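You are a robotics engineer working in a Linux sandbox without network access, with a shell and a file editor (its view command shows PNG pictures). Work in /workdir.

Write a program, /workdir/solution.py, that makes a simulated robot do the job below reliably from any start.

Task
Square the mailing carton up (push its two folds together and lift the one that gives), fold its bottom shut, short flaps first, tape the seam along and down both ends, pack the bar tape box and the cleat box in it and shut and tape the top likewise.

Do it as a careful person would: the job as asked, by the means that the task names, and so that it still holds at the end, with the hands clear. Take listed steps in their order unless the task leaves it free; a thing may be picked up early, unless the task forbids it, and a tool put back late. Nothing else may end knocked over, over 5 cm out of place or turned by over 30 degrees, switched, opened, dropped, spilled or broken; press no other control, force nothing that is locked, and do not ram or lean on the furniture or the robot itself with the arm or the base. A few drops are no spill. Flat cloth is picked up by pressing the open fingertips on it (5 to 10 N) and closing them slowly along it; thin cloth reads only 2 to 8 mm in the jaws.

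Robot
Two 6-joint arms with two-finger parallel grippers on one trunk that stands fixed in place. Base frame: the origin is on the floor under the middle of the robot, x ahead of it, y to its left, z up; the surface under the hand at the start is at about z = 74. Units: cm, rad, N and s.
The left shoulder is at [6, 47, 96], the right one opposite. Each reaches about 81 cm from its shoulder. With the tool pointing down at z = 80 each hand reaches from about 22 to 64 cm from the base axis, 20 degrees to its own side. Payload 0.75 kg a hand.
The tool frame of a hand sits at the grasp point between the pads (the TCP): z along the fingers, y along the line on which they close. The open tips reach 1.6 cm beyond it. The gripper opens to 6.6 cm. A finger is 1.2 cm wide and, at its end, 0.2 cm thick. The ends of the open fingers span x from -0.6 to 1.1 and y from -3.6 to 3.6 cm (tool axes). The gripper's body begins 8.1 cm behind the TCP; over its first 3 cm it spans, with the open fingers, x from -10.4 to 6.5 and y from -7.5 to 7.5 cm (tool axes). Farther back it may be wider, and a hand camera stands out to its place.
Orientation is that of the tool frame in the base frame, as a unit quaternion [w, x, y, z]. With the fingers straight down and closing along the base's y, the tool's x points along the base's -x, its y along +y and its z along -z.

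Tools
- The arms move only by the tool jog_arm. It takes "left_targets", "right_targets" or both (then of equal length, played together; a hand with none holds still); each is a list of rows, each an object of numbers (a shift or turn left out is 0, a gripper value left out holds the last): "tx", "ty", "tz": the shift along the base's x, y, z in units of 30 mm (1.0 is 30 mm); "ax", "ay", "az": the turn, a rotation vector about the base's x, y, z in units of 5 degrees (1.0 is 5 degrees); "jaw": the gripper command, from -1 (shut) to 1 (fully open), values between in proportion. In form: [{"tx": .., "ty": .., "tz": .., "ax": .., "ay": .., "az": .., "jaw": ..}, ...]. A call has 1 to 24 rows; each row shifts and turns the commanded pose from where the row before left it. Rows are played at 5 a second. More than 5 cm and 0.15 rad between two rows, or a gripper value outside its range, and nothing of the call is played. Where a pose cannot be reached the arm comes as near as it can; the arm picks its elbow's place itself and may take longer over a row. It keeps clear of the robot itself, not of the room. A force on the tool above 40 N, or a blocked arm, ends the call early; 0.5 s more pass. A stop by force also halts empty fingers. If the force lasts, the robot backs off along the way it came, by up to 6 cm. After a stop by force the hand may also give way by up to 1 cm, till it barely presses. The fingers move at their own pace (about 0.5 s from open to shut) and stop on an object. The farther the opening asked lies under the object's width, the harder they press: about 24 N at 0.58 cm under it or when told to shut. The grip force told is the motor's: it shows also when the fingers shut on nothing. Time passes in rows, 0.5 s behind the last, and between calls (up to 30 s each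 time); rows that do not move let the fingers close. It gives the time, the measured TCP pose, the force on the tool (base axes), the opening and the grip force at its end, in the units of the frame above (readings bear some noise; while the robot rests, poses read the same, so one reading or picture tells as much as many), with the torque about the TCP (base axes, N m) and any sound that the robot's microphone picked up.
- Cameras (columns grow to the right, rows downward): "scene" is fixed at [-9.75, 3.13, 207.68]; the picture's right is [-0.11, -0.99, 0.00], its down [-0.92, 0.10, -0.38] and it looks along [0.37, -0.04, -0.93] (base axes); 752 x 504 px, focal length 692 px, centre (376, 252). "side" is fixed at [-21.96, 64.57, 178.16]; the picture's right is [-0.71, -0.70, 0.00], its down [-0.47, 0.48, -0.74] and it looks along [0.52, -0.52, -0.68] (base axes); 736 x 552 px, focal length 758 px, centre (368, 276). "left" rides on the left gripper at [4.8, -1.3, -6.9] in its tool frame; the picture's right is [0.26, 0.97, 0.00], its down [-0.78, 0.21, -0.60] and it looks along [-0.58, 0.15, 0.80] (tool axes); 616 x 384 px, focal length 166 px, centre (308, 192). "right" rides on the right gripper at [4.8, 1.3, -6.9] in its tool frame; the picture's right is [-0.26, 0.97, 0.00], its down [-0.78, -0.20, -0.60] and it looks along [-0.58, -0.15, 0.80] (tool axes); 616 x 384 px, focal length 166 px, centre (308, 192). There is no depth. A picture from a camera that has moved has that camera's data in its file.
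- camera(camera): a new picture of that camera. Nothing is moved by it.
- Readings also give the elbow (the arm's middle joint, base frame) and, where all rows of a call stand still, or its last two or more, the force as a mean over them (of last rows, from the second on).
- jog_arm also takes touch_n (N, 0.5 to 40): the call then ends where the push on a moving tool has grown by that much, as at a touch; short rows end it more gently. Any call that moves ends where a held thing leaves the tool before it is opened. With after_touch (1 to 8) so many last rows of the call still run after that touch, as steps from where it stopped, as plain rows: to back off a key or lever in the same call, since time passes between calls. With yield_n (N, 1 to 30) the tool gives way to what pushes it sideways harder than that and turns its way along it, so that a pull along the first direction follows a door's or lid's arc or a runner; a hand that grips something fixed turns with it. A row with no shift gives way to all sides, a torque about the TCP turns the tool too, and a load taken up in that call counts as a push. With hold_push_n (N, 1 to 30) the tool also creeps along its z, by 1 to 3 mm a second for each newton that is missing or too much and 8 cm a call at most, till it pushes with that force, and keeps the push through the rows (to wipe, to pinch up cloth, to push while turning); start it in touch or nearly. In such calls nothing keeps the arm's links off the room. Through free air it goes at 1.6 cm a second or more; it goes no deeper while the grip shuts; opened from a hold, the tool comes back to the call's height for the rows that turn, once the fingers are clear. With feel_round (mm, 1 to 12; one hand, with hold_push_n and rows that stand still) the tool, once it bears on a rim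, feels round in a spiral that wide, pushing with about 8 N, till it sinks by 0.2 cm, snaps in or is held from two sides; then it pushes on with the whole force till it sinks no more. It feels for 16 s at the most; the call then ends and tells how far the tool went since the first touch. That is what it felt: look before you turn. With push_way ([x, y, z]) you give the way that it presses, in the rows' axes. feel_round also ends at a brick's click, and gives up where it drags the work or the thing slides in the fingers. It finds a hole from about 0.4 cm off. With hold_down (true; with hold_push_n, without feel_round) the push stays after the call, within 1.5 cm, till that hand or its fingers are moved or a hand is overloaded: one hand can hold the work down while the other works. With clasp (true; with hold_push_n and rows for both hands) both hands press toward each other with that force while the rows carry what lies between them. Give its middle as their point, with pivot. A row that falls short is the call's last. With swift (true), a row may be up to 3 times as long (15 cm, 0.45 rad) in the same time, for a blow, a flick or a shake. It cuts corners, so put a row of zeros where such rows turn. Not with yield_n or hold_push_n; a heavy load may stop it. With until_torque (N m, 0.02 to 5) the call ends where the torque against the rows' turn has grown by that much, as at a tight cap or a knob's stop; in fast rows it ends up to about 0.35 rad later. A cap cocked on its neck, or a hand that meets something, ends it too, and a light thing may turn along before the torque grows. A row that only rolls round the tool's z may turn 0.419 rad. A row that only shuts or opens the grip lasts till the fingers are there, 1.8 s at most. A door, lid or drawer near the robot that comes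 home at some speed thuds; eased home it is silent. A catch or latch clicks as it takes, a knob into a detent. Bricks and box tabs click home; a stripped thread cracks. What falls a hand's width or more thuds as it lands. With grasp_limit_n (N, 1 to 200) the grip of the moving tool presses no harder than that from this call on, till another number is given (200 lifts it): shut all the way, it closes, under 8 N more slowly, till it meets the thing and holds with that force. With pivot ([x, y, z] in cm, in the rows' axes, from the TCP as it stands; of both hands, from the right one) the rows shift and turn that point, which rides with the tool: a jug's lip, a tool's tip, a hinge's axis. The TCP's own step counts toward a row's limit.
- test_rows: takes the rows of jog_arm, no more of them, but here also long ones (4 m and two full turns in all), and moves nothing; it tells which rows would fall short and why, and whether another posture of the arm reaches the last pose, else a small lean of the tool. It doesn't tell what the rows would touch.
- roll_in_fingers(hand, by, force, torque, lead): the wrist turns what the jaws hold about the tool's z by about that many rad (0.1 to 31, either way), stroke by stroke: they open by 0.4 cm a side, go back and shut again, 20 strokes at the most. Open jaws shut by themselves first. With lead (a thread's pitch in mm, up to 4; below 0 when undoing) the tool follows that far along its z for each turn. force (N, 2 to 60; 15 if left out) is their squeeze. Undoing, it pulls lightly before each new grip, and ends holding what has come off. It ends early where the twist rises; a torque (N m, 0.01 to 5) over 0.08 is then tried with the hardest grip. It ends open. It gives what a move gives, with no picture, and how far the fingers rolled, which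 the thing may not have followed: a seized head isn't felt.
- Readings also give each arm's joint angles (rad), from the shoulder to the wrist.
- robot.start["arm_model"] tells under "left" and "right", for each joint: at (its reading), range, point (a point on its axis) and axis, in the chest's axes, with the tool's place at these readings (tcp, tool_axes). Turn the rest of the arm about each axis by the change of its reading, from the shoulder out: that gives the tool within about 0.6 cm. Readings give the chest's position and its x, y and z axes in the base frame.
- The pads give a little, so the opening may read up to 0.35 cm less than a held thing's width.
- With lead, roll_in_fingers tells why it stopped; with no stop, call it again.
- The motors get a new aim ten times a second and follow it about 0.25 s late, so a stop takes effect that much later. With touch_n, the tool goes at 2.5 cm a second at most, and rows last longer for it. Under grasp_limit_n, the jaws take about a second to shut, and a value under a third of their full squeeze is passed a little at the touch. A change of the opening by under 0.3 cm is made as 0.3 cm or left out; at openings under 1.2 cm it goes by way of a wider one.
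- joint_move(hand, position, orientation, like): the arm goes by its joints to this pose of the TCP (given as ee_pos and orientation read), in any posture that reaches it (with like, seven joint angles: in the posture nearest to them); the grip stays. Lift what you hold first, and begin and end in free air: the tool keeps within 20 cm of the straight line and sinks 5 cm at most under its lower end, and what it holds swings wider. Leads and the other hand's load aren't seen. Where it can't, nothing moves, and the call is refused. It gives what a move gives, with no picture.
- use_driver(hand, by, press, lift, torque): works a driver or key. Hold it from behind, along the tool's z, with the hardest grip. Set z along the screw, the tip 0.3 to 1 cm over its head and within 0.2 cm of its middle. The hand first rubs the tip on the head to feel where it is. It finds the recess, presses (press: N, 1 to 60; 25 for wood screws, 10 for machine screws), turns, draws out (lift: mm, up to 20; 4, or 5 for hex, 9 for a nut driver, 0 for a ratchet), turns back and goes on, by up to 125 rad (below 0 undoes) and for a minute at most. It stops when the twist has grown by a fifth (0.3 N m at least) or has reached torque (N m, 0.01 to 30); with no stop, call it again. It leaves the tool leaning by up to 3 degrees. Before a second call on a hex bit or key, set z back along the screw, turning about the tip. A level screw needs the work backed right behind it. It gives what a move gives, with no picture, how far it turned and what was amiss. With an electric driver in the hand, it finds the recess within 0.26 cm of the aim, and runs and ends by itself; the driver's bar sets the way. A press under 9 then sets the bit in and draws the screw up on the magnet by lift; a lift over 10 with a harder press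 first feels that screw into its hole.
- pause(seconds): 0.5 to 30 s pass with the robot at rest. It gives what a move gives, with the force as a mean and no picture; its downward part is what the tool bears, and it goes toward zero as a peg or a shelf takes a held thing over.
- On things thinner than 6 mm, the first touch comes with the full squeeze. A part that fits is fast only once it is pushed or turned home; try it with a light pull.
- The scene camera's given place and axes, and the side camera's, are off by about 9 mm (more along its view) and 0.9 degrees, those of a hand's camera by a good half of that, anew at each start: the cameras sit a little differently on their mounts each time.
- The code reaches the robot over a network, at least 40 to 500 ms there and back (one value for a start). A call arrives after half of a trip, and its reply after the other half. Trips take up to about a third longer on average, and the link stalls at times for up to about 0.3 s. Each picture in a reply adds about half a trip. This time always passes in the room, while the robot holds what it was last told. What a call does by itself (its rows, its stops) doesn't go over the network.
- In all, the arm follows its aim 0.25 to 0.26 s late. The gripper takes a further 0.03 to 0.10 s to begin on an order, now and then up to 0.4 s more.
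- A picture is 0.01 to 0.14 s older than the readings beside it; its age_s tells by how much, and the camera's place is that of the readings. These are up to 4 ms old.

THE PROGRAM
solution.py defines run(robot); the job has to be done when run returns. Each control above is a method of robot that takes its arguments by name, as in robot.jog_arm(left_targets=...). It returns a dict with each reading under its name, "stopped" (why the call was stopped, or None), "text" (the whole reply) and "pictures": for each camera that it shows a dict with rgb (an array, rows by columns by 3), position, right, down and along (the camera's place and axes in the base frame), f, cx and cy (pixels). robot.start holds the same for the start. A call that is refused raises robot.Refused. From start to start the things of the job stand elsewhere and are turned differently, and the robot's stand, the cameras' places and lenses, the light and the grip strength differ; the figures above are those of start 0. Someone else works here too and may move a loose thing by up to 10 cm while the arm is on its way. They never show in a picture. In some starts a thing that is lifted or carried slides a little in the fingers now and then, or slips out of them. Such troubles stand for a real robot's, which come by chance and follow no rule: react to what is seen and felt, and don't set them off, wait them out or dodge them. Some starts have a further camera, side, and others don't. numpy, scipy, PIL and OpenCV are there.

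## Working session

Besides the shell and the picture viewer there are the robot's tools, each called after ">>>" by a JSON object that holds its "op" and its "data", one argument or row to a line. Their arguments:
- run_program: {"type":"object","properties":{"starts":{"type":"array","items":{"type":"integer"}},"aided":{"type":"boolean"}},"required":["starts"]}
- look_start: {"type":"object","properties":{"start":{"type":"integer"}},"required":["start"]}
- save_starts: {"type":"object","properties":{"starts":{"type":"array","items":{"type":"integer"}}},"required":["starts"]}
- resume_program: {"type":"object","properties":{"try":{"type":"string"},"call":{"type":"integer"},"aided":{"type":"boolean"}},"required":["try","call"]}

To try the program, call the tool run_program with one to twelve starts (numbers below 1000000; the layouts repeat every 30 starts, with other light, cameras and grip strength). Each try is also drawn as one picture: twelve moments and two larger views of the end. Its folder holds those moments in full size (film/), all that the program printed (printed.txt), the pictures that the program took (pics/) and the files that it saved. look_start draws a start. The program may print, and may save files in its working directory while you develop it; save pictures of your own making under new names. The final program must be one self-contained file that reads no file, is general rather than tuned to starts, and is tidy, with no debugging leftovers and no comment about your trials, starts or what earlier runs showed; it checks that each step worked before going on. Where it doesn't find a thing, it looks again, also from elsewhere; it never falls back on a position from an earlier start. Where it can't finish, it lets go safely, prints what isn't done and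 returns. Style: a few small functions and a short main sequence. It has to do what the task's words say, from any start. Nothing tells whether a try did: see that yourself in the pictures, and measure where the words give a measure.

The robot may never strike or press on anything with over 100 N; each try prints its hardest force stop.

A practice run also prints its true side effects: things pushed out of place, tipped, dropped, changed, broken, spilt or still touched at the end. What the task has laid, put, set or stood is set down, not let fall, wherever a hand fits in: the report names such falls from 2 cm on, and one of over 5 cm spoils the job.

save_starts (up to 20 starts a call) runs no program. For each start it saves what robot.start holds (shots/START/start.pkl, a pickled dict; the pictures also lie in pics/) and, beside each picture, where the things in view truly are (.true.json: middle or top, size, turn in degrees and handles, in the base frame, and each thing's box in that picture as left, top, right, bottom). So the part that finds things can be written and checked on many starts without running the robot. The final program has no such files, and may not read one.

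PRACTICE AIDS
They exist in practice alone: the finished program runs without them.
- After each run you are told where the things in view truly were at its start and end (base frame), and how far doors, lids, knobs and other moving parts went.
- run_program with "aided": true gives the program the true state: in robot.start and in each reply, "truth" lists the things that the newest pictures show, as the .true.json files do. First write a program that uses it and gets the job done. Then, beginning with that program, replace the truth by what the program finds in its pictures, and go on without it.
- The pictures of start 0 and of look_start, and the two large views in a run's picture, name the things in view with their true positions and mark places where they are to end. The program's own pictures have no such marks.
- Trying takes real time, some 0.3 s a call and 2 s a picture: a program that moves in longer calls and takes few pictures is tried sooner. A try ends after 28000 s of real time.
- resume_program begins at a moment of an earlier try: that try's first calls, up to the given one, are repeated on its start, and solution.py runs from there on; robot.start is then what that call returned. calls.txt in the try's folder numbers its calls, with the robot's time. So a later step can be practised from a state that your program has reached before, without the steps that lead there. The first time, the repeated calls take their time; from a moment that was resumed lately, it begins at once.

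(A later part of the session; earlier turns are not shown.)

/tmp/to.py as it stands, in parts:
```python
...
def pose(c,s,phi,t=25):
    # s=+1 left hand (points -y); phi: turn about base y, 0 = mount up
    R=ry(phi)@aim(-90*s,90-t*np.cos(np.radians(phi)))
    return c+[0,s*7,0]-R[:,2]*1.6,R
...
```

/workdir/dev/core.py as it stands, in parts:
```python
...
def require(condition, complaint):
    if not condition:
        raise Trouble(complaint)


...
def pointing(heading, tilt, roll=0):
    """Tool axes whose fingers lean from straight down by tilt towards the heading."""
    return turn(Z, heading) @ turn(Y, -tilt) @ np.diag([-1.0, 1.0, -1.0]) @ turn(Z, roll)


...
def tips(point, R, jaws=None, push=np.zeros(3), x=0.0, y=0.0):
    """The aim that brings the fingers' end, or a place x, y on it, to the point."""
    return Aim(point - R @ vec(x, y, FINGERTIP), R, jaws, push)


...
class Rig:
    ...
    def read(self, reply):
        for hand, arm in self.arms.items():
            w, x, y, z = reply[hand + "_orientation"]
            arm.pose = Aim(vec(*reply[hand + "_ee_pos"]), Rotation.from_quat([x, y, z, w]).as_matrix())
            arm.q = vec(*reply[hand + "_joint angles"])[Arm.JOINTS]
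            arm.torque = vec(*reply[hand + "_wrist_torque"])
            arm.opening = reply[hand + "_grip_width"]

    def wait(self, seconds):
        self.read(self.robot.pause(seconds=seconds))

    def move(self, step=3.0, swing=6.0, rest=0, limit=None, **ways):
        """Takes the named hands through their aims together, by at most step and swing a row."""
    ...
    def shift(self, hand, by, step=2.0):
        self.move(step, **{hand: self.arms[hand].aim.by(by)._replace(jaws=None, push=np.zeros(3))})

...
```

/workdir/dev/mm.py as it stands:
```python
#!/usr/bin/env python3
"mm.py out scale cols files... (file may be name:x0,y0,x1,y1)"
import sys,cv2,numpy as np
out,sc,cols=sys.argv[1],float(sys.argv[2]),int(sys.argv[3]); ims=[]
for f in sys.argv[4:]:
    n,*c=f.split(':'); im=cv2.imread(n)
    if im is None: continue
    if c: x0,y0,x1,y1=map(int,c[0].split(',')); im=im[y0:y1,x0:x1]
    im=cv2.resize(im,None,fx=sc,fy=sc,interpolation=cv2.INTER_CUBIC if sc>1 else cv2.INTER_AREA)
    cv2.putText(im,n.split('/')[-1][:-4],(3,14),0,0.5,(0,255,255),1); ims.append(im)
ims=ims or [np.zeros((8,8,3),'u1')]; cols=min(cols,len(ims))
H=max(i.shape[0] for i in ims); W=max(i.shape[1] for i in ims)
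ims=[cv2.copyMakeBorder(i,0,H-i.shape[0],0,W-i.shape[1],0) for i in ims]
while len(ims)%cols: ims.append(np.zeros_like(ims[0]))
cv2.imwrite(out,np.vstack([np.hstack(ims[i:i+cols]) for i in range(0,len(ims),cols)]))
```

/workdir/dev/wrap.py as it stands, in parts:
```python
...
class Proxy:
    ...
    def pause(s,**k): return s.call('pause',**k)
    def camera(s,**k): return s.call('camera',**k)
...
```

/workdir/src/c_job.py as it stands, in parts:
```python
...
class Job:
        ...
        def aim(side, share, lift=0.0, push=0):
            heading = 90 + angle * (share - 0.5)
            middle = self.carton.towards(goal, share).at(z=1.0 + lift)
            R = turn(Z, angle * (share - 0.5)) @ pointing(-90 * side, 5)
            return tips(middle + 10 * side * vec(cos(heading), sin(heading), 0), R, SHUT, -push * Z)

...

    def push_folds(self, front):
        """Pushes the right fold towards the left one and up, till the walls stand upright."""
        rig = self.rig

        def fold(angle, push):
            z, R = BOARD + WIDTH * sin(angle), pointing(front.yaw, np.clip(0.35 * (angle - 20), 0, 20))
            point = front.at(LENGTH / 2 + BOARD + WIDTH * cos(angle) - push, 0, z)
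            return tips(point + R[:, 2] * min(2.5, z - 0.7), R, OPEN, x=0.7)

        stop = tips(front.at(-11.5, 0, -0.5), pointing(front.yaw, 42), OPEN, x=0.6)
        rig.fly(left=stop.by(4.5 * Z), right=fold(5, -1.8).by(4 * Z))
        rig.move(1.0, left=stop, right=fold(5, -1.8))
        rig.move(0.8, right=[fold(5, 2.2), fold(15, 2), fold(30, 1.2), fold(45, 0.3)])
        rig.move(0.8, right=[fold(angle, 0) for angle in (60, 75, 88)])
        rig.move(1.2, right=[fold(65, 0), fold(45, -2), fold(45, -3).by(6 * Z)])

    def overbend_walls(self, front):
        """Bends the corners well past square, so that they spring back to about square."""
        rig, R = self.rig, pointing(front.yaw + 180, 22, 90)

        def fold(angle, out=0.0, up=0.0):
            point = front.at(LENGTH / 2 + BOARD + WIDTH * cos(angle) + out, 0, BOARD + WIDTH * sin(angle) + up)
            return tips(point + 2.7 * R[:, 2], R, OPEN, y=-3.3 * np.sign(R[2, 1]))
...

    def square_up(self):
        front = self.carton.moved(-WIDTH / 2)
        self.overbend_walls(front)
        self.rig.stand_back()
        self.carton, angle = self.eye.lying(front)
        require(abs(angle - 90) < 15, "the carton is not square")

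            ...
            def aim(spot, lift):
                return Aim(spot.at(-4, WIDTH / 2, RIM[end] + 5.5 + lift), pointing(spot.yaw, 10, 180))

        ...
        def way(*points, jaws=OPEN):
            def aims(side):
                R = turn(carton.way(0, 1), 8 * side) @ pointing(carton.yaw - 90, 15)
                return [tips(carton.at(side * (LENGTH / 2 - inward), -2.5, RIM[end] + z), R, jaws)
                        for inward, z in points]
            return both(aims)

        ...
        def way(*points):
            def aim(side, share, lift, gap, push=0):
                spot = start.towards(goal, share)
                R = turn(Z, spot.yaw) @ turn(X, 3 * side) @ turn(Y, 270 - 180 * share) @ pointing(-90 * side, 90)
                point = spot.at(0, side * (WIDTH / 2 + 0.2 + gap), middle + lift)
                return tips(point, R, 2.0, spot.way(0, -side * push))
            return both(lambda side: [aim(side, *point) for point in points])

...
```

```bash
cd /workdir; d=$(dev/last); cut -c1-250 $d/log.txt; ls $d/w*.png
```

```text
== push 76 t 154.0 real 0
#78 push_folds:464 L [46.2 10.2 75.5] d[-0.   0.1  0.4] F[-9.  7.  9.] T[ 0.12 -0.16  0.2 ] w6.56 R [ 50.1 -28.6  76.3] d[-0.1  0.  -0. ] F[0. 1. 3.] T[-0.06  0.08  0.12] w6.6
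      box [48.3, -2.2, 74.2] yaw -85 tilt 0 wall 8.0 b:0,?,-0,-1 t:0,-0,0,0
#80 push_folds:465 R [ 50.4 -24.6  83. ] d[ 0.8 -2.  -0.4] F[-1. -6. -2.] T[0.12 0.06 0.35] w6.6
      box [48.9, -0.5, 75.5] yaw -85 tilt 8 wall 16.7 b:0,?,0,-1 t:0,-0,0,0
#82 push_folds:466 R [ 49.9 -14.9  88.8] d[ 1.2 -1.2  1.1] F[ -8. -13.  11.] T[0.21 0.55 0.34] w6.6
      box [49.0, -0.7, 74.2] yaw -85 tilt 0 wall 79.4 b:0,?,0,-1 t:0,0,0,0
#84 push_folds:467 R [ 50.  -25.7  88.9] d[ 0.   0.2 -0.6] F[ 0.  2. -4.] T[-0.02 -0.11 -0.05] w6.6
      box [48.8, -0.7, 74.2] yaw -87 tilt 0 wall 29.3 b:0,?,0,-1 t:0,0,0,0
== bend 85 t 173.8 real 25
#87 overbend_walls:478 R [ 51.  -11.1  91.2] d[ 2.8 -1.9  3.8] F[ -5. -12.  22.] T[-0.84  0.12  0.2 ] w6.56
      box [49.7, -0.3, 74.2] yaw -81 tilt 0 wall 77.8 b:0,1,0,-1 t:0,0,0,0
#89 overbend_walls:479 L [44.7 25.9 84.2] d[ 0.1 -0.1  0.1] F[ 7. -2. -4.] T[ 0.   -0.05  0.14] w6.6
      box [49.7, -0.3, 74.2] yaw -81 tilt 0 wall 78.2 b:0,1,0,-1 t:0,0,0,0
#91 overbend_walls:480 R [49.3  1.3 87.2] d[ 2.3 -0.9  4.7] F[-11. -19.  27.] T[-1.    0.69  0.23] w6.56
      box [50.2, -0.7, 74.2] yaw -85 tilt 0 wall 135.0 b:0,1,1,-1 t:-0,0,1,0
#94 overbend_walls:482 R [ 48.9 -15.   92.6] d[ 0.   0.1 -0.3] F[11.  6. -1.] T[ 0.01 -0.05 -0.1 ] w6.6
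      box [48.8, -13.9, 75.8] yaw -82 tilt 9 wall 109.2 b:0,1,1,-1 t:-0,0,2,0
  see 97 lying ((38.9, -50.5, -95.0), 78.2) box [38.9, -50.5, 86.6] yaw -95 tilt 75 wall 78.2 b:0,1,1,-1 t:-0,0,1,0
end 97 real 68
/workdir/runs/056_start1/w079.png
/workdir/runs/056_start1/w081.png
/workdir/runs/056_start1/w083.png
/workdir/runs/056_start1/w085.png
/workdir/runs/056_start1/w088.png
/workdir/runs/056_start1/w090.png
/workdir/runs/056_start1/w092.png
/workdir/runs/056_start1/w095.png
```

```bash
cd /workdir; d=runs/056_start1; python3 dev/mm.py m.png 1.3 4 $(for i in 079 081 083 085 088 090 092 095; do echo $d/w$i.png:200,120,560,440; done)
```

```text
(no output)
```

View /workdir/m.png

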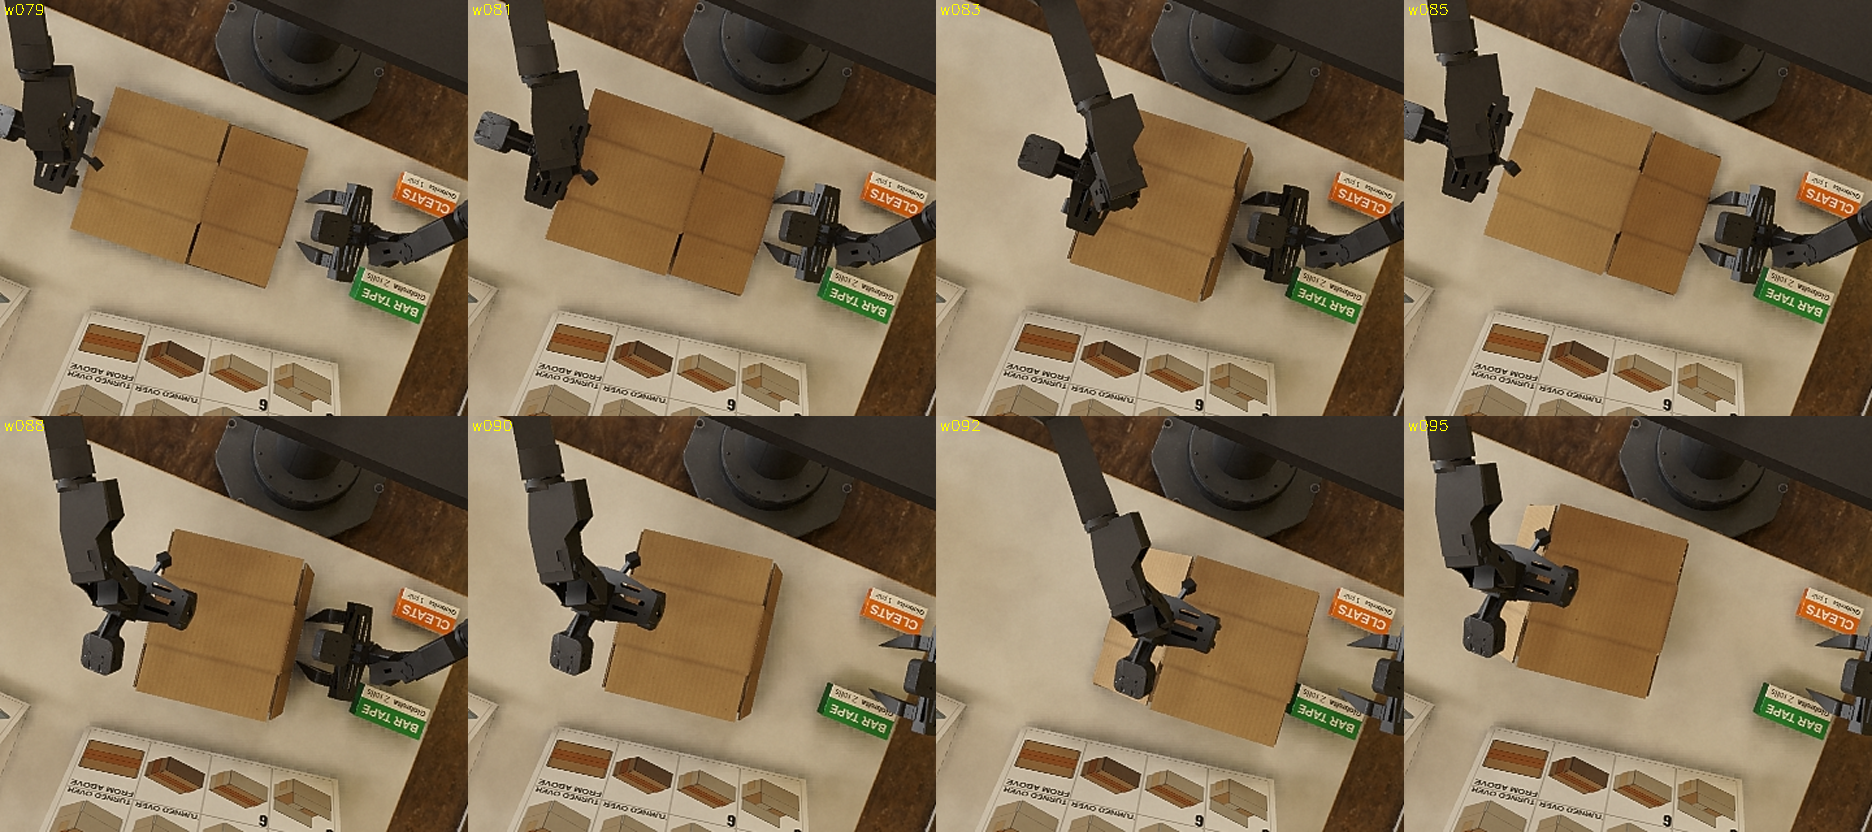

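```bash
cd /workdir; python3 - <<'E'
s=open('src/c_job.py').read()
a=s.index("    def push_folds(self, front):"); b=s.index("    def square_up(self):")
s=s[:a]+'''    def push_folds(self, front):
        """Pushes the right fold towards the left one and up, and on past square, as the corners spring back."""
        rig, R = self.rig, pointing(front.yaw + 180, 22, 90)
        stop = tips(front.at(-11.5, 0, -0.5), pointing(front.yaw, 42), OPEN, x=0.6)

        def fold(angle, push=0, out=0.0, up=0.0):
            z = BOARD + WIDTH * sin(angle)
            point = front.at(LENGTH / 2 - 1 + WIDTH * cos(angle) + out, 0, z + up) + R[:, 2] * min(2.7, z - 0.2)
            return tips(point, R, OPEN, front.way(-push), y=-3.3 * np.sign(R[2, 1]))

        rig.fly(left=stop.by(4.5 * Z), right=fold(5, out=4.5, up=4))
        rig.move(1.0, left=stop, right=fold(5, out=4.5))
        rig.move(0.8, right=[fold(5), fold(8, 8)])
        rig.move(0.8, right=[fold(15, 8), fold(30, 7)])
        rig.move(0.8, right=[fold(45, 6), fold(60, 6)])
        rig.move(0.8, right=[fold(75, 6, up=-0.3), fold(88, 6, up=-1.2)])
        rig.shift("left", front.way(-12, 0, 10), 3)
        rig.move(0.8, right=[fold(100, 4, up=-1)] + [fold(angle, 4, up=-0.7) for angle in (115, 128, 140)])
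        rig.wait(2)
        rig.move(1.2, right=[fold(125), fold(108, up=0.5), fold(90, up=1), fold(72, out=2, up=5)])

'''+s[b:]
s=s.replace("""        self.overbend_walls(front)
""","")
open('src/c_job.py','w').write(s)
E
dev/prep from=055:square at=push call=76 to=stand watch=push_folds "x=job.carton=Spot(48.2,-8.9,-84)"
```

```text
resume 055_start1 call 28
```

>>> {"op": "resume_program", "data": {
  "try": "055_start1",
  "call": 76,
  "aided": true
}}

```text
start 1: the program ran to its end; ended at 193 s after 20 calls; force stops 0; side effects: none; picture: runs/057_start1/film.png
truly, at the start (base frame, cm): mailing carton middle [45.1, -15.7, 74.2], turned -55.0 degrees; bar tape box middle [57.0, 7.0, 76.5], turned -90.0 degrees; mailing carton inside top [41.4, -18.3, 81.3], turned -55.0 degrees; cleat box middle [42.5, 4.6, 75.5], turned -46.0 degrees; mailing carton back bottom flap middle [46.1, -32.2, 75.1], turned to 0.0 degrees (shut 90.0, open 0.0); mailing carton back wall middle [53.2, -27.2, 75.1], turned to 178.0 degrees (shut 90.0, open 0.0); mailing carton front bottom flap middle [38.0, -20.7, 74.2], turned to 0.0 degrees (shut 90.0, open 0.0); mailing carton left bottom flap middle [36.6, -18.0, 74.8], turned to 0.0 degrees (shut 90.0, open 0.0); mailing carton left wall middle [43.3, -13.3, 74.8], turned to 2.0 degrees (shut 90.0, open 0.0); mailing carton back top flap middle [60.2, -22.2, 75.1], turned to 0.0 degrees (shut 90.0, open 0.0); red tape gun middle [53.7, -53.2, 76.9], turned 15.0 degrees; mailing carton front top flap middle [52.1, -10.8, 74.2], turned to 0.0 degrees (shut 90.0, open 0.0); mailing carton left top flap middle [50.1, -8.5, 74.8], turned to 0.0 degrees (shut 90.0, open 0.0)
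truly, at the end (base frame, cm): mailing carton middle [47.8, 1.5, 74.2], turned -83.0 degrees; bar tape box middle [52.6, 27.1, 76.5], turned -89.0 degrees; mailing carton inside top [43.3, 0.9, 81.3], turned -83.0 degrees; cleat box middle [35.4, 27.0, 75.5], turned -89.0 degrees; mailing carton left bottom flap middle [38.4, 10.5, 81.4], turned to 0.4 degrees (shut 90.0, open 0.0); mailing carton right bottom flap middle [40.8, -9.6, 81.3], turned to 1.3 degrees (shut 90.0, open 0.0); red tape gun middle [53.7, -53.2, 76.9], turned 15.0 degrees; mailing carton left wall middle [46.6, 11.5, 81.4], turned to 89.4 degrees (shut 90.0, open 0.0); mailing carton right wall middle [49.0, -8.7, 81.4], turned to 89.4 degrees (shut 90.0, open 0.0); mailing carton left top flap middle [54.8, 12.5, 81.4], turned to -0.0 degrees (shut 90.0, open 0.0); mailing carton back bottom flap middle [39.2, 0.4, 88.6], turned to -1.2 degrees (shut 90.0, open 0.0); mailing carton back wall middle [47.8, 1.3, 88.5], turned to 90.6 degrees (shut 90.0, open 0.0)
truly, parts that move: mailing carton back bottom flap turns from 90 (shut) to 0 (open) degrees: 0 at the start, -1.3 to 0 on the way, -1.2 at the end; mailing carton back wall turns from 90 (shut) to 0 (open) degrees: 178 at the start, 45 to 178 on the way, 90.6 at the end; mailing carton front bottom flap turns from 90 (shut) to 0 (open) degrees: 0 at the start, -0.1 to 0.1 on the way, 0.1 at the end; mailing carton left bottom flap turns from 90 (shut) to 0 (open) degrees: 0 at the start, 0 to 0.4 on the way, 0.4 at the end; mailing carton left wall turns from 90 (shut) to 0 (open) degrees: 2 at the start, 2 to 135 on the way, 89.4 at the end; mailing carton back top flap turns from 90 (shut) to 0 (open) degrees: 0 at the start, 0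 to 0 on the way, 0 at the end; mailing carton front top flap turns from 90 (shut) to 0 (open) degrees: 0 at the start, 0 to 0.1 on the way, 0.1 at the end; mailing carton left top flap turns from 90 (shut) to 0 (open) degrees: 0 at the start, 0 to 0 on the way, -0 at the end
```

```bash
cd /workdir; d=$(dev/last); cut -c1-250 $d/log.txt; python3 dev/mm.py m.png 1.0 5 $(for i in $d/w*.png; do echo $i:200,120,560,440; done)
```

```text
== push 76 t 154.0 real 0
#78 push_folds:464 L [46.2 10.3 75.4] d[0.  0.2 0.4] F[-9.  8. 10.] T[ 0.09 -0.11  0.11] w6.56 R [ 49.9 -26.3  77. ] d[-0.1 -0.   0. ] F[-0.  0.  3.] T[ 0.02  0.01 -0.03] w6.6
      box [48.3, -2.2, 74.2] yaw -85 tilt 0 wall 8.0 b:0,1,-0,-1 t:0,0,0,0
#80 push_folds:465 R [ 49.4 -21.1  77.1] d[-0.2  0.3  0. ] F[ -6. -13.   3.] T[-0.22 -0.11  0.24] w6.6
      box [48.4, -0.5, 74.2] yaw -86 tilt 0 wall 8.0 b:0,1,0,-1 t:0,0,0,0
#82 push_folds:466 R [ 49.6 -19.7  81.4] d[ 0.3 -0.2 -0.2] F[  2. -10.  -3.] T[-0.03 -0.05  0.08] w6.6
      box [48.6, -0.3, 74.2] yaw -85 tilt 0 wall 26.8 b:0,1,0,-1 t:0,0,0,0
#84 push_folds:467 R [ 49.  -13.7  87.4] d[0.2 0.7 0.7] F[-5. -9.  4.] T[ 0.22 -0.05 -0.08] w6.6
      box [48.6, -0.6, 74.2] yaw -86 tilt 0 wall 64.6 b:0,1,0,-1 t:0,0,0,0
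#86 push_folds:468 R [47.2 -5.9 88.1] d[-0.9  2.   0.8] F[-7. -8.  4.] T[-0.04 -0.14  0.03] w6.6
      box [47.6, -1.1, 74.2] yaw -86 tilt 0 wall 107.3 b:0,1,0,-1 t:0,0,0,0
#88 push_folds:469 L [45.1 22.  85.1] d[ 0.2 -0.1  0. ] F[ 6. -3. -5.] T[-0.02 -0.1   0.03] w6.6
      box [47.6, -1.1, 74.2] yaw -86 tilt 0 wall 107.6 b:0,1,0,-1 t:0,0,0,0
#90 push_folds:470 R [48.3  2.8 85.2] d[ 1.4 -0.4  2.4] F[ -8. -16.  18.] T[-0.6   0.12  0.07] w6.6
      box [48.9, 3.2, 74.3] yaw -83 tilt 1 wall 135.0 b:0,1,0,-1 t:0,0,0,0
#93 push_folds:472 R [ 48.9 -13.6  92.2] d[ 0.2  0.1 -0.7] F[10.  8. -1.] T[-0.03 -0.09 -0.12] w6.6
      box [47.8, 1.5, 74.2] yaw -83 tilt 0 wall 89.4 b:0,1,0,-1 t:-0,0,0,0
== bend 94 t 187.6 real 45
  see 96 lying ((47.8, 1.5, -83.0), 89.4) box [47.8, 1.5, 74.2] yaw -83 tilt 0 wall 89.4 b:0,1,0,-1 t:-0,0,0,0
end 96 real 49
```

View /workdir/m.png

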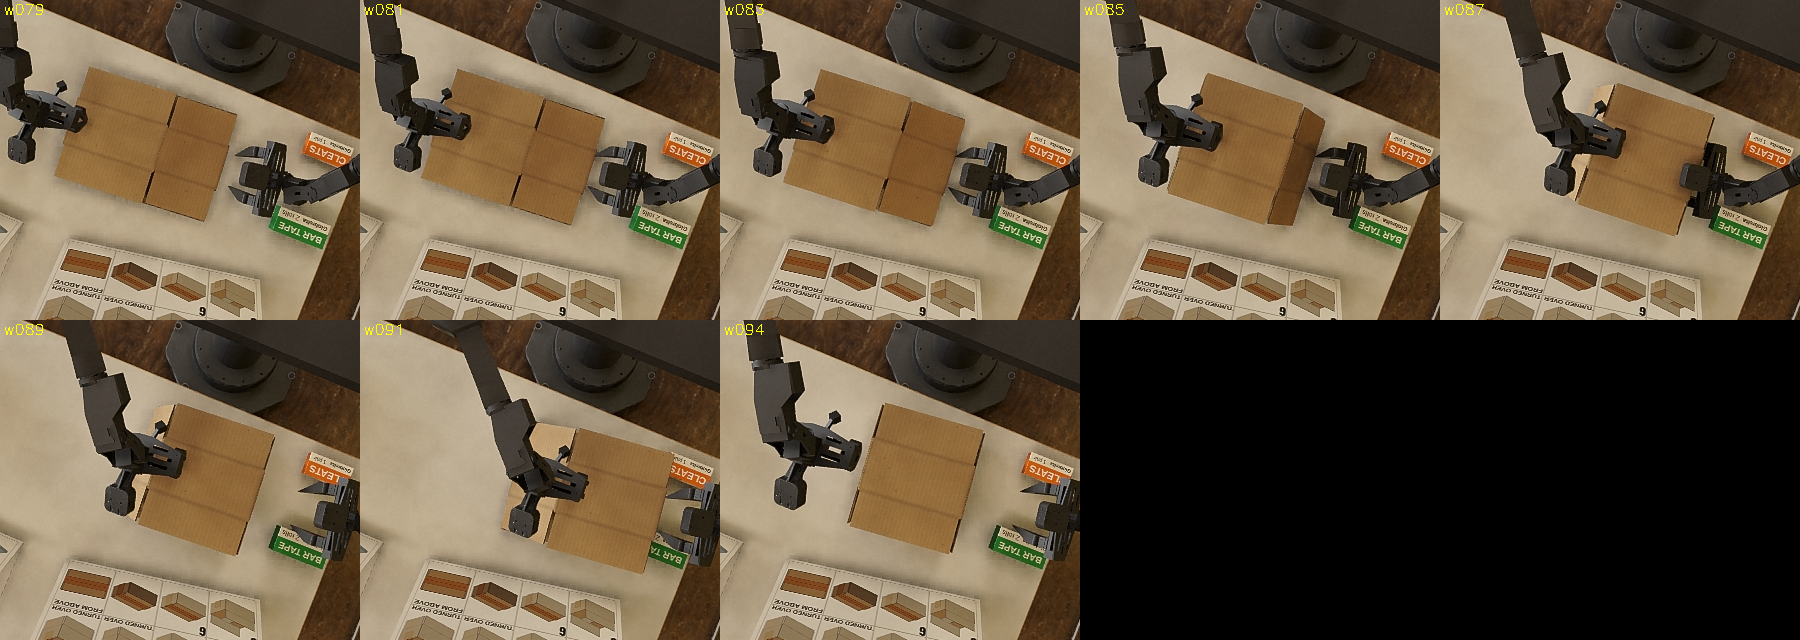

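```bash
cd /workdir; python3 - <<'E'
s=open('src/c_job.py').read()
a=s.index("        rig.move(0.8, right=[fold(5), fold(8, 8)])"); b=s.index("        rig.wait(2)\n        rig.move(1.2, right=[fold(125)")
s=s[:a]+'''        rig.move(0.8, right=[fold(5), fold(8, 8), fold(15, 8), fold(30, 6), fold(45, 4), fold(60, 3),
                             fold(75, 2, up=-0.3), fold(86, 1, up=-1.2)])
        rig.shift("left", front.way(-12, 0, 10), 3)
        rig.move(0.8, right=[fold(100, 1, up=-1)] + [fold(angle, 2, up=-0.9) for angle in (115, 128, 140)])
'''+s[b:]
open('src/c_job.py','w').write(s)
E
dev/prep from=055:square at=push call=76 to=tape1 watch=push,stand,short1,long1 "x=job.carton=Spot(48.2,-8.9,-84)"
```

```text
resume 055_start1 call 28
```

>>> {"op": "resume_program", "data": {
  "try": "055_start1",
  "call": 76,
  "aided": true
}}

```text
start 1: the program ran to its end; ended at 191 s after 15 calls; force stops 0; side effects: mail tape on the floor; mail cleats on the floor; picture: runs/058_start1/film.png
truly, at the start (base frame, cm): mailing carton middle [45.1, -15.7, 74.2], turned -55.0 degrees; bar tape box middle [57.0, 7.0, 76.5], turned -90.0 degrees; mailing carton inside top [41.4, -18.3, 81.3], turned -55.0 degrees; cleat box middle [42.5, 4.6, 75.5], turned -46.0 degrees; mailing carton back bottom flap middle [46.1, -32.2, 75.1], turned to 0.0 degrees (shut 90.0, open 0.0); mailing carton back wall middle [53.2, -27.2, 75.1], turned to 178.0 degrees (shut 90.0, open 0.0); mailing carton front bottom flap middle [38.0, -20.7, 74.2], turned to 0.0 degrees (shut 90.0, open 0.0); mailing carton left bottom flap middle [36.6, -18.0, 74.8], turned to 0.0 degrees (shut 90.0, open 0.0); mailing carton left wall middle [43.3, -13.3, 74.8],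 turned to 2.0 degrees (shut 90.0, open 0.0); mailing carton back top flap middle [60.2, -22.2, 75.1], turned to 0.0 degrees (shut 90.0, open 0.0); red tape gun middle [53.7, -53.2, 76.9], turned 15.0 degrees; mailing carton front top flap middle [52.1, -10.8, 74.2], turned to 0.0 degrees (shut 90.0, open 0.0); mailing carton left top flap middle [50.1, -8.5, 74.8], turned to 0.0 degrees (shut 90.0, open 0.0)
truly, at the end (base frame, cm): mailing carton middle [45.9, 22.7, 74.2], turned -87.0 degrees; bar tape box middle [82.6, 56.0, 2.6], turned 42.0 degrees; mailing carton inside top [41.5, 22.4, 81.3], turned -87.0 degrees; cleat box middle [60.5, 62.6, 2.4], turned 49.0 degrees; mailing carton left bottom flap middle [37.5, 26.0, 77.7], turned to 1.4 degrees (shut 90.0, open 0.0); mailing carton left wall middle [45.7, 26.6, 77.8], turned to 27.8 degrees (shut 90.0, open 0.0); mailing carton front bottom flap middle [37.3, 22.2, 74.2], turned to 0.0 degrees (shut 90.0, open 0.0); mailing carton left top flap middle [53.9, 27.1, 77.8], turned to 0.1 degrees (shut 90.0, open 0.0); mailing carton back bottom flap middle [38.0, 9.8, 81.2], turned to -1.2 degrees (shut 90.0, open 0.0); red tape gun middle [53.7, -53.2, 76.9], turned 15.0 degrees; mailing carton back wall middle [46.7, 10.3, 81.1], turned to 152.2 degrees (shut 90.0, open 0.0); mailing carton front top flap middle [54.5, 23.2, 74.2], turned to 0.2 degrees (shut 90.0, open 0.0); mailing carton right bottom flap middle [38.7, 6.0, 77.5], turned to 1.2 degrees (shut 90.0, open 0.0); mailing carton back top flap middle [55.3, 10.8, 81.1], turned to 0.0 degrees (shut 90.0, open 0.0)
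truly, parts that move: mailing carton back bottom flap turns from 90 (shut) to 0 (open) degrees: 0 at the start, -1.3 to 0 on the way, -1.2 at the end; mailing carton back wall turns from 90 (shut) to 0 (open) degrees: 178 at the start, 103.4 to 178 on the way, 152.2 at the end; mailing carton front bottom flap turns from 90 (shut) to 0 (open) degrees: 0 at the start, -0.1 to 0 on the way, 0 at the end; mailing carton left bottom flap turns from 90 (shut) to 0 (open) degrees: 0 at the start, 0 to 1.4 on the way, 1.4 at the end; mailing carton left wall turns from 90 (shut) to 0 (open) degrees: 2 at the start, 2 to 76.7 on the way, 27.8 at the end; mailing carton back top flap turns from 90 (shut) to 0 (open) degrees: 0 at the start, 0 to 0 on the way, 0 at the end; mailing carton front top flap turns from 90 (shut) to 0 (open) degrees: 0 at the start, 0 to 0.2 on the way, 0.2 at the end; mailing carton left top flap turns from 90 (shut) to 0 (open) degrees: 0 at the start, 0 to 0.1 on the way, 0.1 at the end
```

```bash
cd /workdir; d=$(dev/last); cut -c1-220 $d/log.txt; python3 dev/mm.py m.png 0.85 6 $(for i in $d/w*.png; do echo $i:170,60,550,420; done)
```

```text
== push 76 t 154.0 real 0
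#78 push_folds:464 L [46.2 10.2 75.5] d[-0.   0.1  0.4] F[-8.  7.  8.] T[ 0.09 -0.07  0.09] w6.56 R [ 49.9 -26.4  77. ] d[-0.1 -0.1 -0. ] F[-3. -0.  3.] T[-0.05 -0.03 -0.05] w6.6
      box [48.3, -2.2, 74.2] yaw -85 tilt 0 wall 8.0 b:0,1,-0,-1 t:0,0,0,0
#81 push_folds:465 R [ 50.7 -10.7  88.6] d[ 2.5 -2.3  1.3] F[ -6. -17.  11.] T[ 1.08 -0.16  0.95] w6.62
      box [49.6, 0.0, 74.3] yaw -83 tilt 1 wall 76.7 b:0,1,0,-1 t:0,0,0,0
#83 push_folds:467 L [45.2 21.9 85.2] d[ 0.2 -0.2  0.1] F[ 7. -2. -4.] T[ 0.   -0.09  0.08] w6.6
      box [47.3, 9.1, 74.8] yaw -84 tilt 4 wall 42.8 b:0,1,0,-1 t:0,0,0,0
#85 push_folds:468 R [46.7  3.6 82.1] d[-0.2  0.4 -0.5] F[-11. -12.   1.] T[ 0.12 -0.08  0.05] w6.6
      box [46.0, 22.5, 74.2] yaw -86 tilt 0 wall 30.9 b:1,1,0,-1 t:0,0,0,0
#88 push_folds:470 R [ 49.  -13.6  92.1] d[ 0.3  0.1 -0.8] F[11.  8. -1.] T[-0.05 -0.07 -0.13] w6.6
      box [45.9, 22.7, 74.2] yaw -87 tilt 0 wall 27.8 b:1,1,0,-1 t:0,0,0,0
== bend 89 t 184.7 real 41
  see 91 lying ((45.9, 22.7, -87.0), 27.8) box [45.9, 22.7, 74.2] yaw -87 tilt 0 wall 27.8 b:1,1,0,-1 t:0,0,0,0
TROUBLE bend the carton is not square [('square_up', 476), ('require', 32)]
```

View /workdir/m.png

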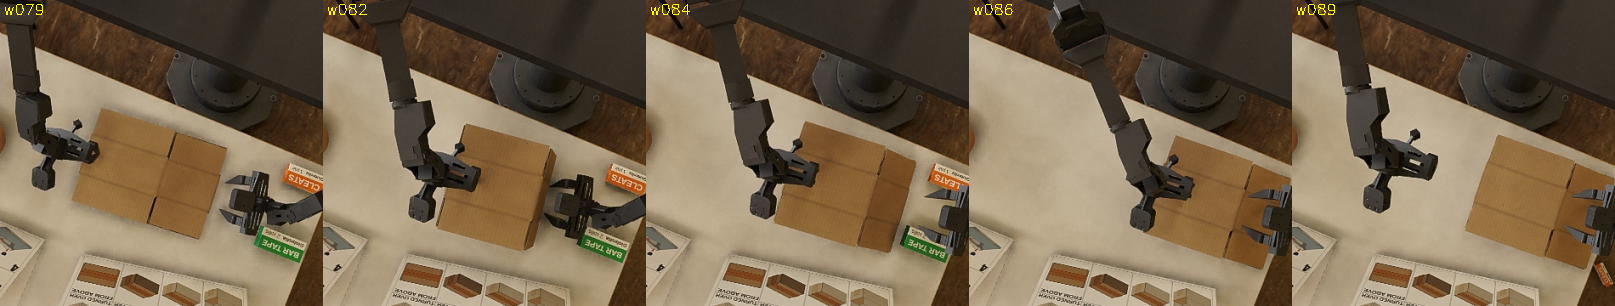

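```bash
cd /workdir; python3 - <<'E'
s=open('src/c_job.py').read()
a=s.index("    def push_folds(self, front):"); b=s.index("    def square_up(self):")
s=s[:a]+'''    def push_folds(self, front):
        """Pushes the right fold towards the left one and up, and on past square, as the corners spring back."""
        rig, R = self.rig, pointing(front.yaw + 180, 22, 90)

        def stop(z, tilt=42, push=0):
            return tips(front.at(-11.5, 0, z), pointing(front.yaw, tilt), OPEN, front.way(push), x=0.6)

        def fold(angle, push=0, out=0.0, up=0.0):
            z = BOARD + WIDTH * sin(angle)
            point = front.at(LENGTH / 2 - 1 + WIDTH * cos(angle) + out, 0, z + up) + R[:, 2] * min(2.7, z - 0.2)
            return tips(point, R, OPEN, front.way(-push), y=-3.3 * np.sign(R[2, 1]))

        rig.fly(left=stop(4), right=fold(5, out=4.5, up=4))
        rig.move(1.0, left=stop(-0.5), right=fold(5, out=4.5))
        rig.move(0.8, right=[fold(5), fold(8, 8), fold(15, 8), fold(30, 6), fold(45, 4), fold(58, 4)])
        rig.move(0.8, left=[stop(2, 52, 2), stop(3.2, 58, 2), stop(3.2, 58, 2)],
                 right=[fold(70, 4, up=-0.3), fold(82, 4, up=-0.8), fold(94, 3, up=-1.2)])
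        require((rig.right.pose.p - rig.right.aim.p) @ front.way(1) < 1.3, "the folds do not give")
        rig.shift("left", front.way(-12, 0, 7), 3)
        rig.move(0.8, right=[fold(angle, 2, up=-1) for angle in (105, 117, 128, 140)])
        rig.wait(2)
        rig.move(1.2, right=[fold(125), fold(108, up=0.5), fold(90, up=1), fold(72, out=2, up=5)])

'''+s[b:]
open('src/c_job.py','w').write(s)
E
dev/prep from=055:square at=push call=76 to=tape1 watch=push,stand,short1,long1 "x=job.carton=Spot(48.2,-8.9,-84)"
```

```text
resume 055_start1 call 28
```

>>> {"op": "resume_program", "data": {
  "try": "055_start1",
  "call": 76,
  "aided": true
}}

```text
start 1: the program ran to its end; ended at 172 s after 8 calls; force stops 0; side effects: mail carton right is still touched; mail carton back is still touched; mail carton left is still touched; picture: runs/059_start1/film.png
truly, at the start (base frame, cm): mailing carton middle [45.1, -15.7, 74.2], turned -55.0 degrees; bar tape box middle [57.0, 7.0, 76.5], turned -90.0 degrees; mailing carton inside top [41.4, -18.3, 81.3], turned -55.0 degrees; cleat box middle [42.5, 4.6, 75.5], turned -46.0 degrees; mailing carton back bottom flap middle [46.1, -32.2, 75.1], turned to 0.0 degrees (shut 90.0, open 0.0); mailing carton back wall middle [53.2, -27.2, 75.1], turned to 178.0 degrees (shut 90.0, open 0.0); mailing carton front bottom flap middle [38.0, -20.7, 74.2], turned to 0.0 degrees (shut 90.0, open 0.0); mailing carton left bottom flap middle [36.6, -18.0, 74.8], turned to 0.0 degrees (shut 90.0, open 0.0); mailing carton left wall middle [43.3, -13.3, 74.8], turned to 2.0 degrees (shut 90.0, open 0.0); mailing carton back top flap middle [60.2, -22.2, 75.1], turned to 0.0 degrees (shut 90.0, open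 0.0); red tape gun middle [53.7, -53.2, 76.9], turned 15.0 degrees; mailing carton front top flap middle [52.1, -10.8, 74.2], turned to 0.0 degrees (shut 90.0, open 0.0); mailing carton left top flap middle [50.1, -8.5, 74.8], turned to 0.0 degrees (shut 90.0, open 0.0)
truly, at the end (base frame, cm): mailing carton middle [49.9, 2.5, 74.4], turned -84.0 degrees; bar tape box middle [52.6, 27.1, 76.5], turned -89.0 degrees; mailing carton inside top [45.5, 2.1, 81.5], turned -84.0 degrees; cleat box middle [35.4, 27.0, 75.5], turned -89.0 degrees; mailing carton left wall middle [49.1, 10.4, 81.1], turned to 70.7 degrees (shut 90.0, open 0.0); mailing carton back wall middle [50.4, -1.9, 88.0], turned to 109.3 degrees (shut 90.0, open 0.0); mailing carton right wall middle [51.3, -9.8, 81.3], turned to 70.7 degrees (shut 90.0, open 0.0); mailing carton left bottom flap middle [40.9, 9.5, 81.1], turned to 0.4 degrees (shut 90.0, open 0.0); mailing carton left top flap middle [57.3, 11.3, 81.1], turned to 0.0 degrees (shut 90.0, open 0.0); mailing carton right bottom flap middle [43.1, -10.6, 81.3], turned to 1.3 degrees (shut 90.0, open 0.0); mailing carton back bottom flap middle [41.8, -2.8, 88.1], turned to -1.2 degrees (shut 90.0, open 0.0); mailing carton right top flap middle [59.5, -8.9, 81.3], turned to 0.0 degrees (shut 90.0, open 0.0); mailing carton back top flap middle [59.0, -0.9, 88.0], turned to 0.0 degrees (shut 90.0, open 0.0); mailing carton front bottom flap middle [41.4, 1.5, 74.4], turned to 0.0 degrees (shut 90.0, open 0.0); mailing carton front top flap middle [58.5, 3.4, 74.4], turned to 0.1 degrees (shut 90.0, open 0.0); carton leaflet middle [79.5, 5.2, 87.3], turned -80.0 degrees
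truly, parts that move: mailing carton back bottom flap turns from 90 (shut) to 0 (open) degrees: 0 at the start, -1.3 to 0 on the way, -1.2 at the end; mailing carton back wall turns from 90 (shut) to 0 (open) degrees: 178 at the start, 109.3 to 178 on the way, 109.3 at the end; mailing carton front bottom flap turns from 90 (shut) to 0 (open) degrees: 0 at the start, -0.1 to 0 on the way, 0 at the end; mailing carton left bottom flap turns from 90 (shut) to 0 (open) degrees: 0 at the start, 0 to 0.4 on the way, 0.4 at the end; mailing carton left wall turns from 90 (shut) to 0 (open) degrees: 2 at the start, 2 to 70.7 on the way, 70.7 at the end; mailing carton back top flap turns from 90 (shut) to 0 (open) degrees: 0 at the start, 0 to 0 on the way, 0 at the end; mailing carton front top flap turns from 90 (shut) to 0 (open) degrees: 0 at the start, 0 to 0.1 on the way, 0.1 at the end; mailing carton left top flap turns from 90 (shut) to 0 (open) degrees: 0 at the start, 0 to 0 on the way, 0 at the end
```

```bash
cd /workdir; d=$(dev/last); cut -c1-220 $d/log.txt; python3 dev/mm.py m.png 0.85 6 $(for i in $d/w*.png; do echo $i:170,60,550,420; done)
```

```text
== push 76 t 154.0 real 0
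#78 push_folds:466 L [46.2 10.3 75.4] d[0.  0.2 0.4] F[-9.  8. 10.] T[ 0.09 -0.11  0.11] w6.56 R [ 49.9 -26.3  77. ] d[-0.1 -0.   0. ] F[-0.  0.  3.] T[ 0.02  0.01 -0.03] w6.6
      box [48.3, -2.2, 74.2] yaw -85 tilt 0 wall 8.0 b:0,1,-0,-1 t:0,0,0,0
#81 push_folds:467 R [ 49.5 -15.   86.6] d[ 0.6 -0.1  0.1] F[ 0. -7.  1.] T[ 0.1  -0.08  0.07] w6.6
      box [48.7, -0.4, 74.2] yaw -85 tilt 0 wall 57.0 b:0,1,0,-1 t:0,0,0,0
#83 push_folds:468 L [47.6 12.4 78.4] d[ 1.5  1.9 -0.2] F[ 4. 10. -0.] T[ 0.08  0.17 -0.33] w6.58 R [50.7 -9.2 88.4] d[ 2.7 -2.7  1. ] F[ -9. -24.  11.] T[ 0.94 -0.28  1.28] w6.62
      box [49.9, 2.4, 74.4] yaw -84 tilt 1 wall 70.7 b:0,1,0,-1 t:0,0,0,0
TROUBLE push the folds do not give [('<lambda>', 672), ('push_folds', 470), ('require', 32)]
```

View /workdir/m.png

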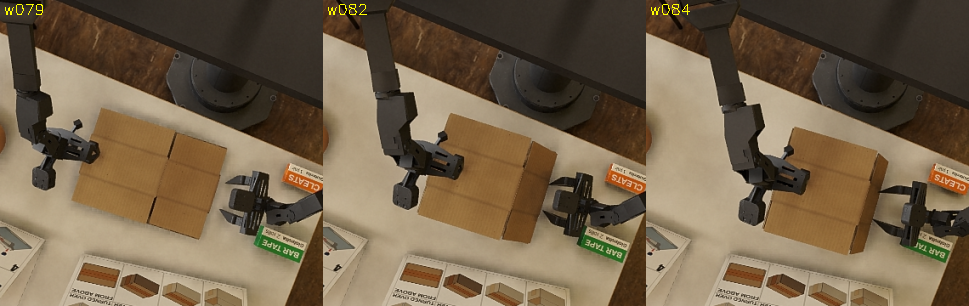

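```bash
cd /workdir; d=runs/059_start1; ls $d/film $d/pics | head -40; python3 dev/mm.py m.png 2.6 2 $d/w084.png:200,120,520,400 $d/trouble.png:200,100,520,380
```

```text
runs/059_start1/film:
00_152s.png
01_152s.png
02_160s.png
03_160s.png
04_161s.png
05_161s.png
06_168s.png
07_168s.png
08_172s.png
09_172s.png
10_172s.png
11_172s.png

runs/059_start1/pics:
104_scene.json
104_scene.png
107_scene.json
107_scene.png
109_scene.json
109_scene.png[ WARN:0@0.027] global loadsave.cpp:275 findDecoder imread_('runs/059_start1/trouble.png'): can't open/read file: check file path/integrity
```

View /workdir/m.png

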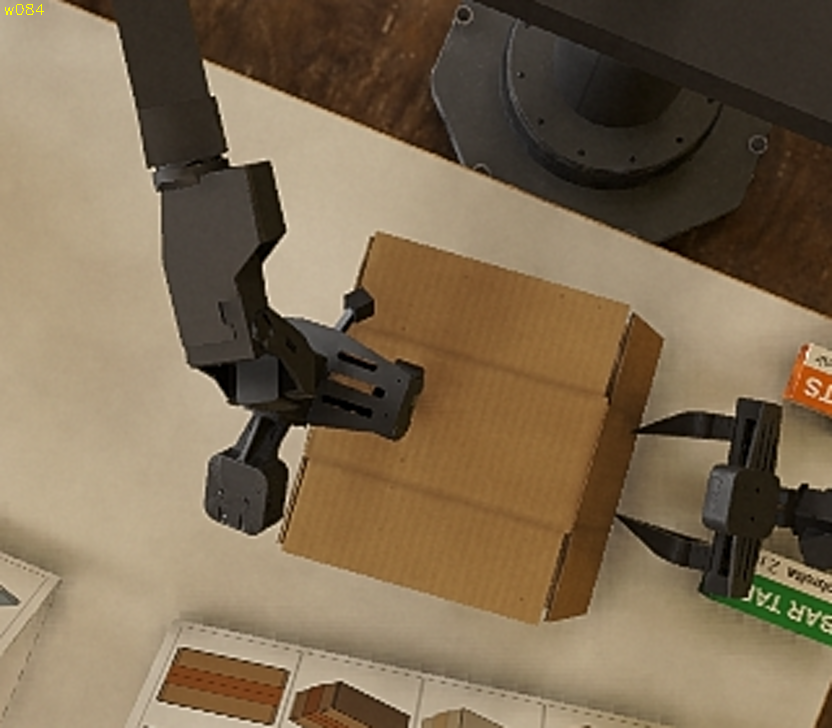

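```bash
cd /workdir; tail -5 runs/059_start1/calls.txt | cut -c1-200; cat > solution.py <<'E'
import cv2,numpy as np
def run(robot):
    r=robot.pause(seconds=1)
    open('log.txt','w').write(r['text'])
    for c in('scene','right','left'):
        cv2.imwrite(c+'.png',robot.camera(camera=c)['pictures'][c]['rgb'][...,::-1])
E
```

```text
80 166.3 s jog_arm
81 167.9 s jog_arm
82 168.1 s camera
83 171.5 s jog_arm
84 171.8 s camera
```

>>> {"op": "resume_program", "data": {
  "try": "059_start1",
  "call": 84,
  "aided": true
}}

```text
start 1: the program ran to its end; ended at 175 s after 4 calls; force stops 0; side effects: mail carton right is still touched; mail carton back is still touched; mail carton left is still touched; picture: runs/060_start1/film.png
truly, at the start (base frame, cm): mailing carton middle [45.1, -15.7, 74.2], turned -55.0 degrees; bar tape box middle [57.0, 7.0, 76.5], turned -90.0 degrees; mailing carton inside top [41.4, -18.3, 81.3], turned -55.0 degrees; cleat box middle [42.5, 4.6, 75.5], turned -46.0 degrees; mailing carton back bottom flap middle [46.1, -32.2, 75.1], turned to 0.0 degrees (shut 90.0, open 0.0); mailing carton back wall middle [53.2, -27.2, 75.1], turned to 178.0 degrees (shut 90.0, open 0.0); mailing carton front bottom flap middle [38.0, -20.7, 74.2], turned to 0.0 degrees (shut 90.0, open 0.0); mailing carton left bottom flap middle [36.6, -18.0, 74.8], turned to 0.0 degrees (shut 90.0, open 0.0); mailing carton left wall middle [43.3, -13.3, 74.8], turned to 2.0 degrees (shut 90.0, open 0.0); mailing carton back top flap middle [60.2, -22.2, 75.1], turned to 0.0 degrees (shut 90.0, open 0.0); red tape gun middle [53.7, -53.2, 76.9], turned 15.0 degrees; mailing carton front top flap middle [52.1, -10.8, 74.2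], turned to 0.0 degrees (shut 90.0, open 0.0); mailing carton left top flap middle [50.1, -8.5, 74.8], turned to 0.0 degrees (shut 90.0, open 0.0)
truly, at the end (base frame, cm): mailing carton middle [50.0, 2.5, 74.4], turned -84.0 degrees; bar tape box middle [52.6, 27.1, 76.5], turned -89.0 degrees; mailing carton inside top [45.5, 2.2, 81.5], turned -84.0 degrees; cleat box middle [35.4, 27.0, 75.5], turned -89.0 degrees; mailing carton left wall middle [49.1, 10.5, 81.1], turned to 70.7 degrees (shut 90.0, open 0.0); mailing carton back wall middle [50.4, -1.8, 88.0], turned to 109.3 degrees (shut 90.0, open 0.0); mailing carton right wall middle [51.3, -9.8, 81.3], turned to 70.7 degrees (shut 90.0, open 0.0); mailing carton left bottom flap middle [40.9, 9.6, 81.1], turned to 0.4 degrees (shut 90.0, open 0.0); mailing carton left top flap middle [57.3, 11.3, 81.1], turned to 0.0 degrees (shut 90.0, open 0.0); mailing carton right bottom flap middle [43.1, -10.6, 81.4], turned to 1.3 degrees (shut 90.0, open 0.0); mailing carton back bottom flap middle [41.9, -2.7, 88.1], turned to -1.2 degrees (shut 90.0, open 0.0); mailing carton right top flap middle [59.5, -8.9, 81.3], turned to 0.0 degrees (shut 90.0, open 0.0); mailing carton back top flap middle [59.0, -0.9, 88.0], turned to 0.0 degrees (shut 90.0, open 0.0); mailing carton front bottom flap middle [41.4, 1.6, 74.4], turned to 0.0 degrees (shut 90.0, open 0.0); mailing carton front top flap middle [58.6, 3.4, 74.4], turned to 0.1 degrees (shut 90.0, open 0.0); carton leaflet middle [79.5, 5.2, 87.3], turned -80.0 degrees
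truly, parts that move: mailing carton back bottom flap turns from 90 (shut) to 0 (open) degrees: 0 at the start, -1.3 to 0 on the way, -1.2 at the end; mailing carton back wall turns from 90 (shut) to 0 (open) degrees: 178 at the start, 109.3 to 178 on the way, 109.3 at the end; mailing carton front bottom flap turns from 90 (shut) to 0 (open) degrees: 0 at the start, -0.1 to 0 on the way, 0 at the end; mailing carton left bottom flap turns from 90 (shut) to 0 (open) degrees: 0 at the start, 0 to 0.4 on the way, 0.4 at the end; mailing carton left wall turns from 90 (shut) to 0 (open) degrees: 2 at the start, 2 to 70.7 on the way, 70.7 at the end; mailing carton back top flap turns from 90 (shut) to 0 (open) degrees: 0 at the start, 0 to 0 on the way, 0 at the end; mailing carton front top flap turns from 90 (shut) to 0 (open) degrees: 0 at the start, 0 to 0.1 on the way, 0.1 at the end; mailing carton left top flap turns from 90 (shut) to 0 (open) degrees: 0 at the start, 0 to 0 on the way, 0 at the end
```

```bash
cd /workdir; d=$(dev/last); cut -c1-220 $d/log.txt | head -24; python3 dev/mm.py m.png 1.3 2 $d/scene.png $d/right.png $d/left.png
```

```text
time_s: 173.7
left_ee_pos: [47.65, 12.51, 78.38]
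left_orientation: [0.364, 0.571, 0.664, -0.316]
left_force: [3.6, 10.9, 1.2]
left_mean force: [3.62, 10.26, 0.97]
left_wrist_torque: [0.01, 0.19, -0.33]
left_grip_width: 6.58
left_finger_force: 0.1
left_joint angles: [0.426, 0.777, 0.0, 1.731, 1.642, 0.792, -2.363]
left_elbow: [29.01, 36.6, 113.2]
right_ee_pos: [50.65, -9.11, 88.38]
right_orientation: [0.008, -0.044, 0.981, 0.19]
right_force: [-5.9, -22.4, 11.5]
right_mean force: [-4.89, -21.48, 11.64]
right_wrist_torque: [0.91, -0.07, 1.27]
right_grip_width: 6.62
right_finger_force: 1.3
right_joint angles: [0.599, 0.754, 0.0, 1.049, 0.346, 1.141, 0.393]
right_elbow: [26.51, -32.99, 113.8]
chest position: [-0.05, -0.0, 95.99]
chest axes: [[1.0, 0.0, 0.0004], [0.0, 1.0, 0.0001], [-0.0004, -0.0001, 1.0]]
```

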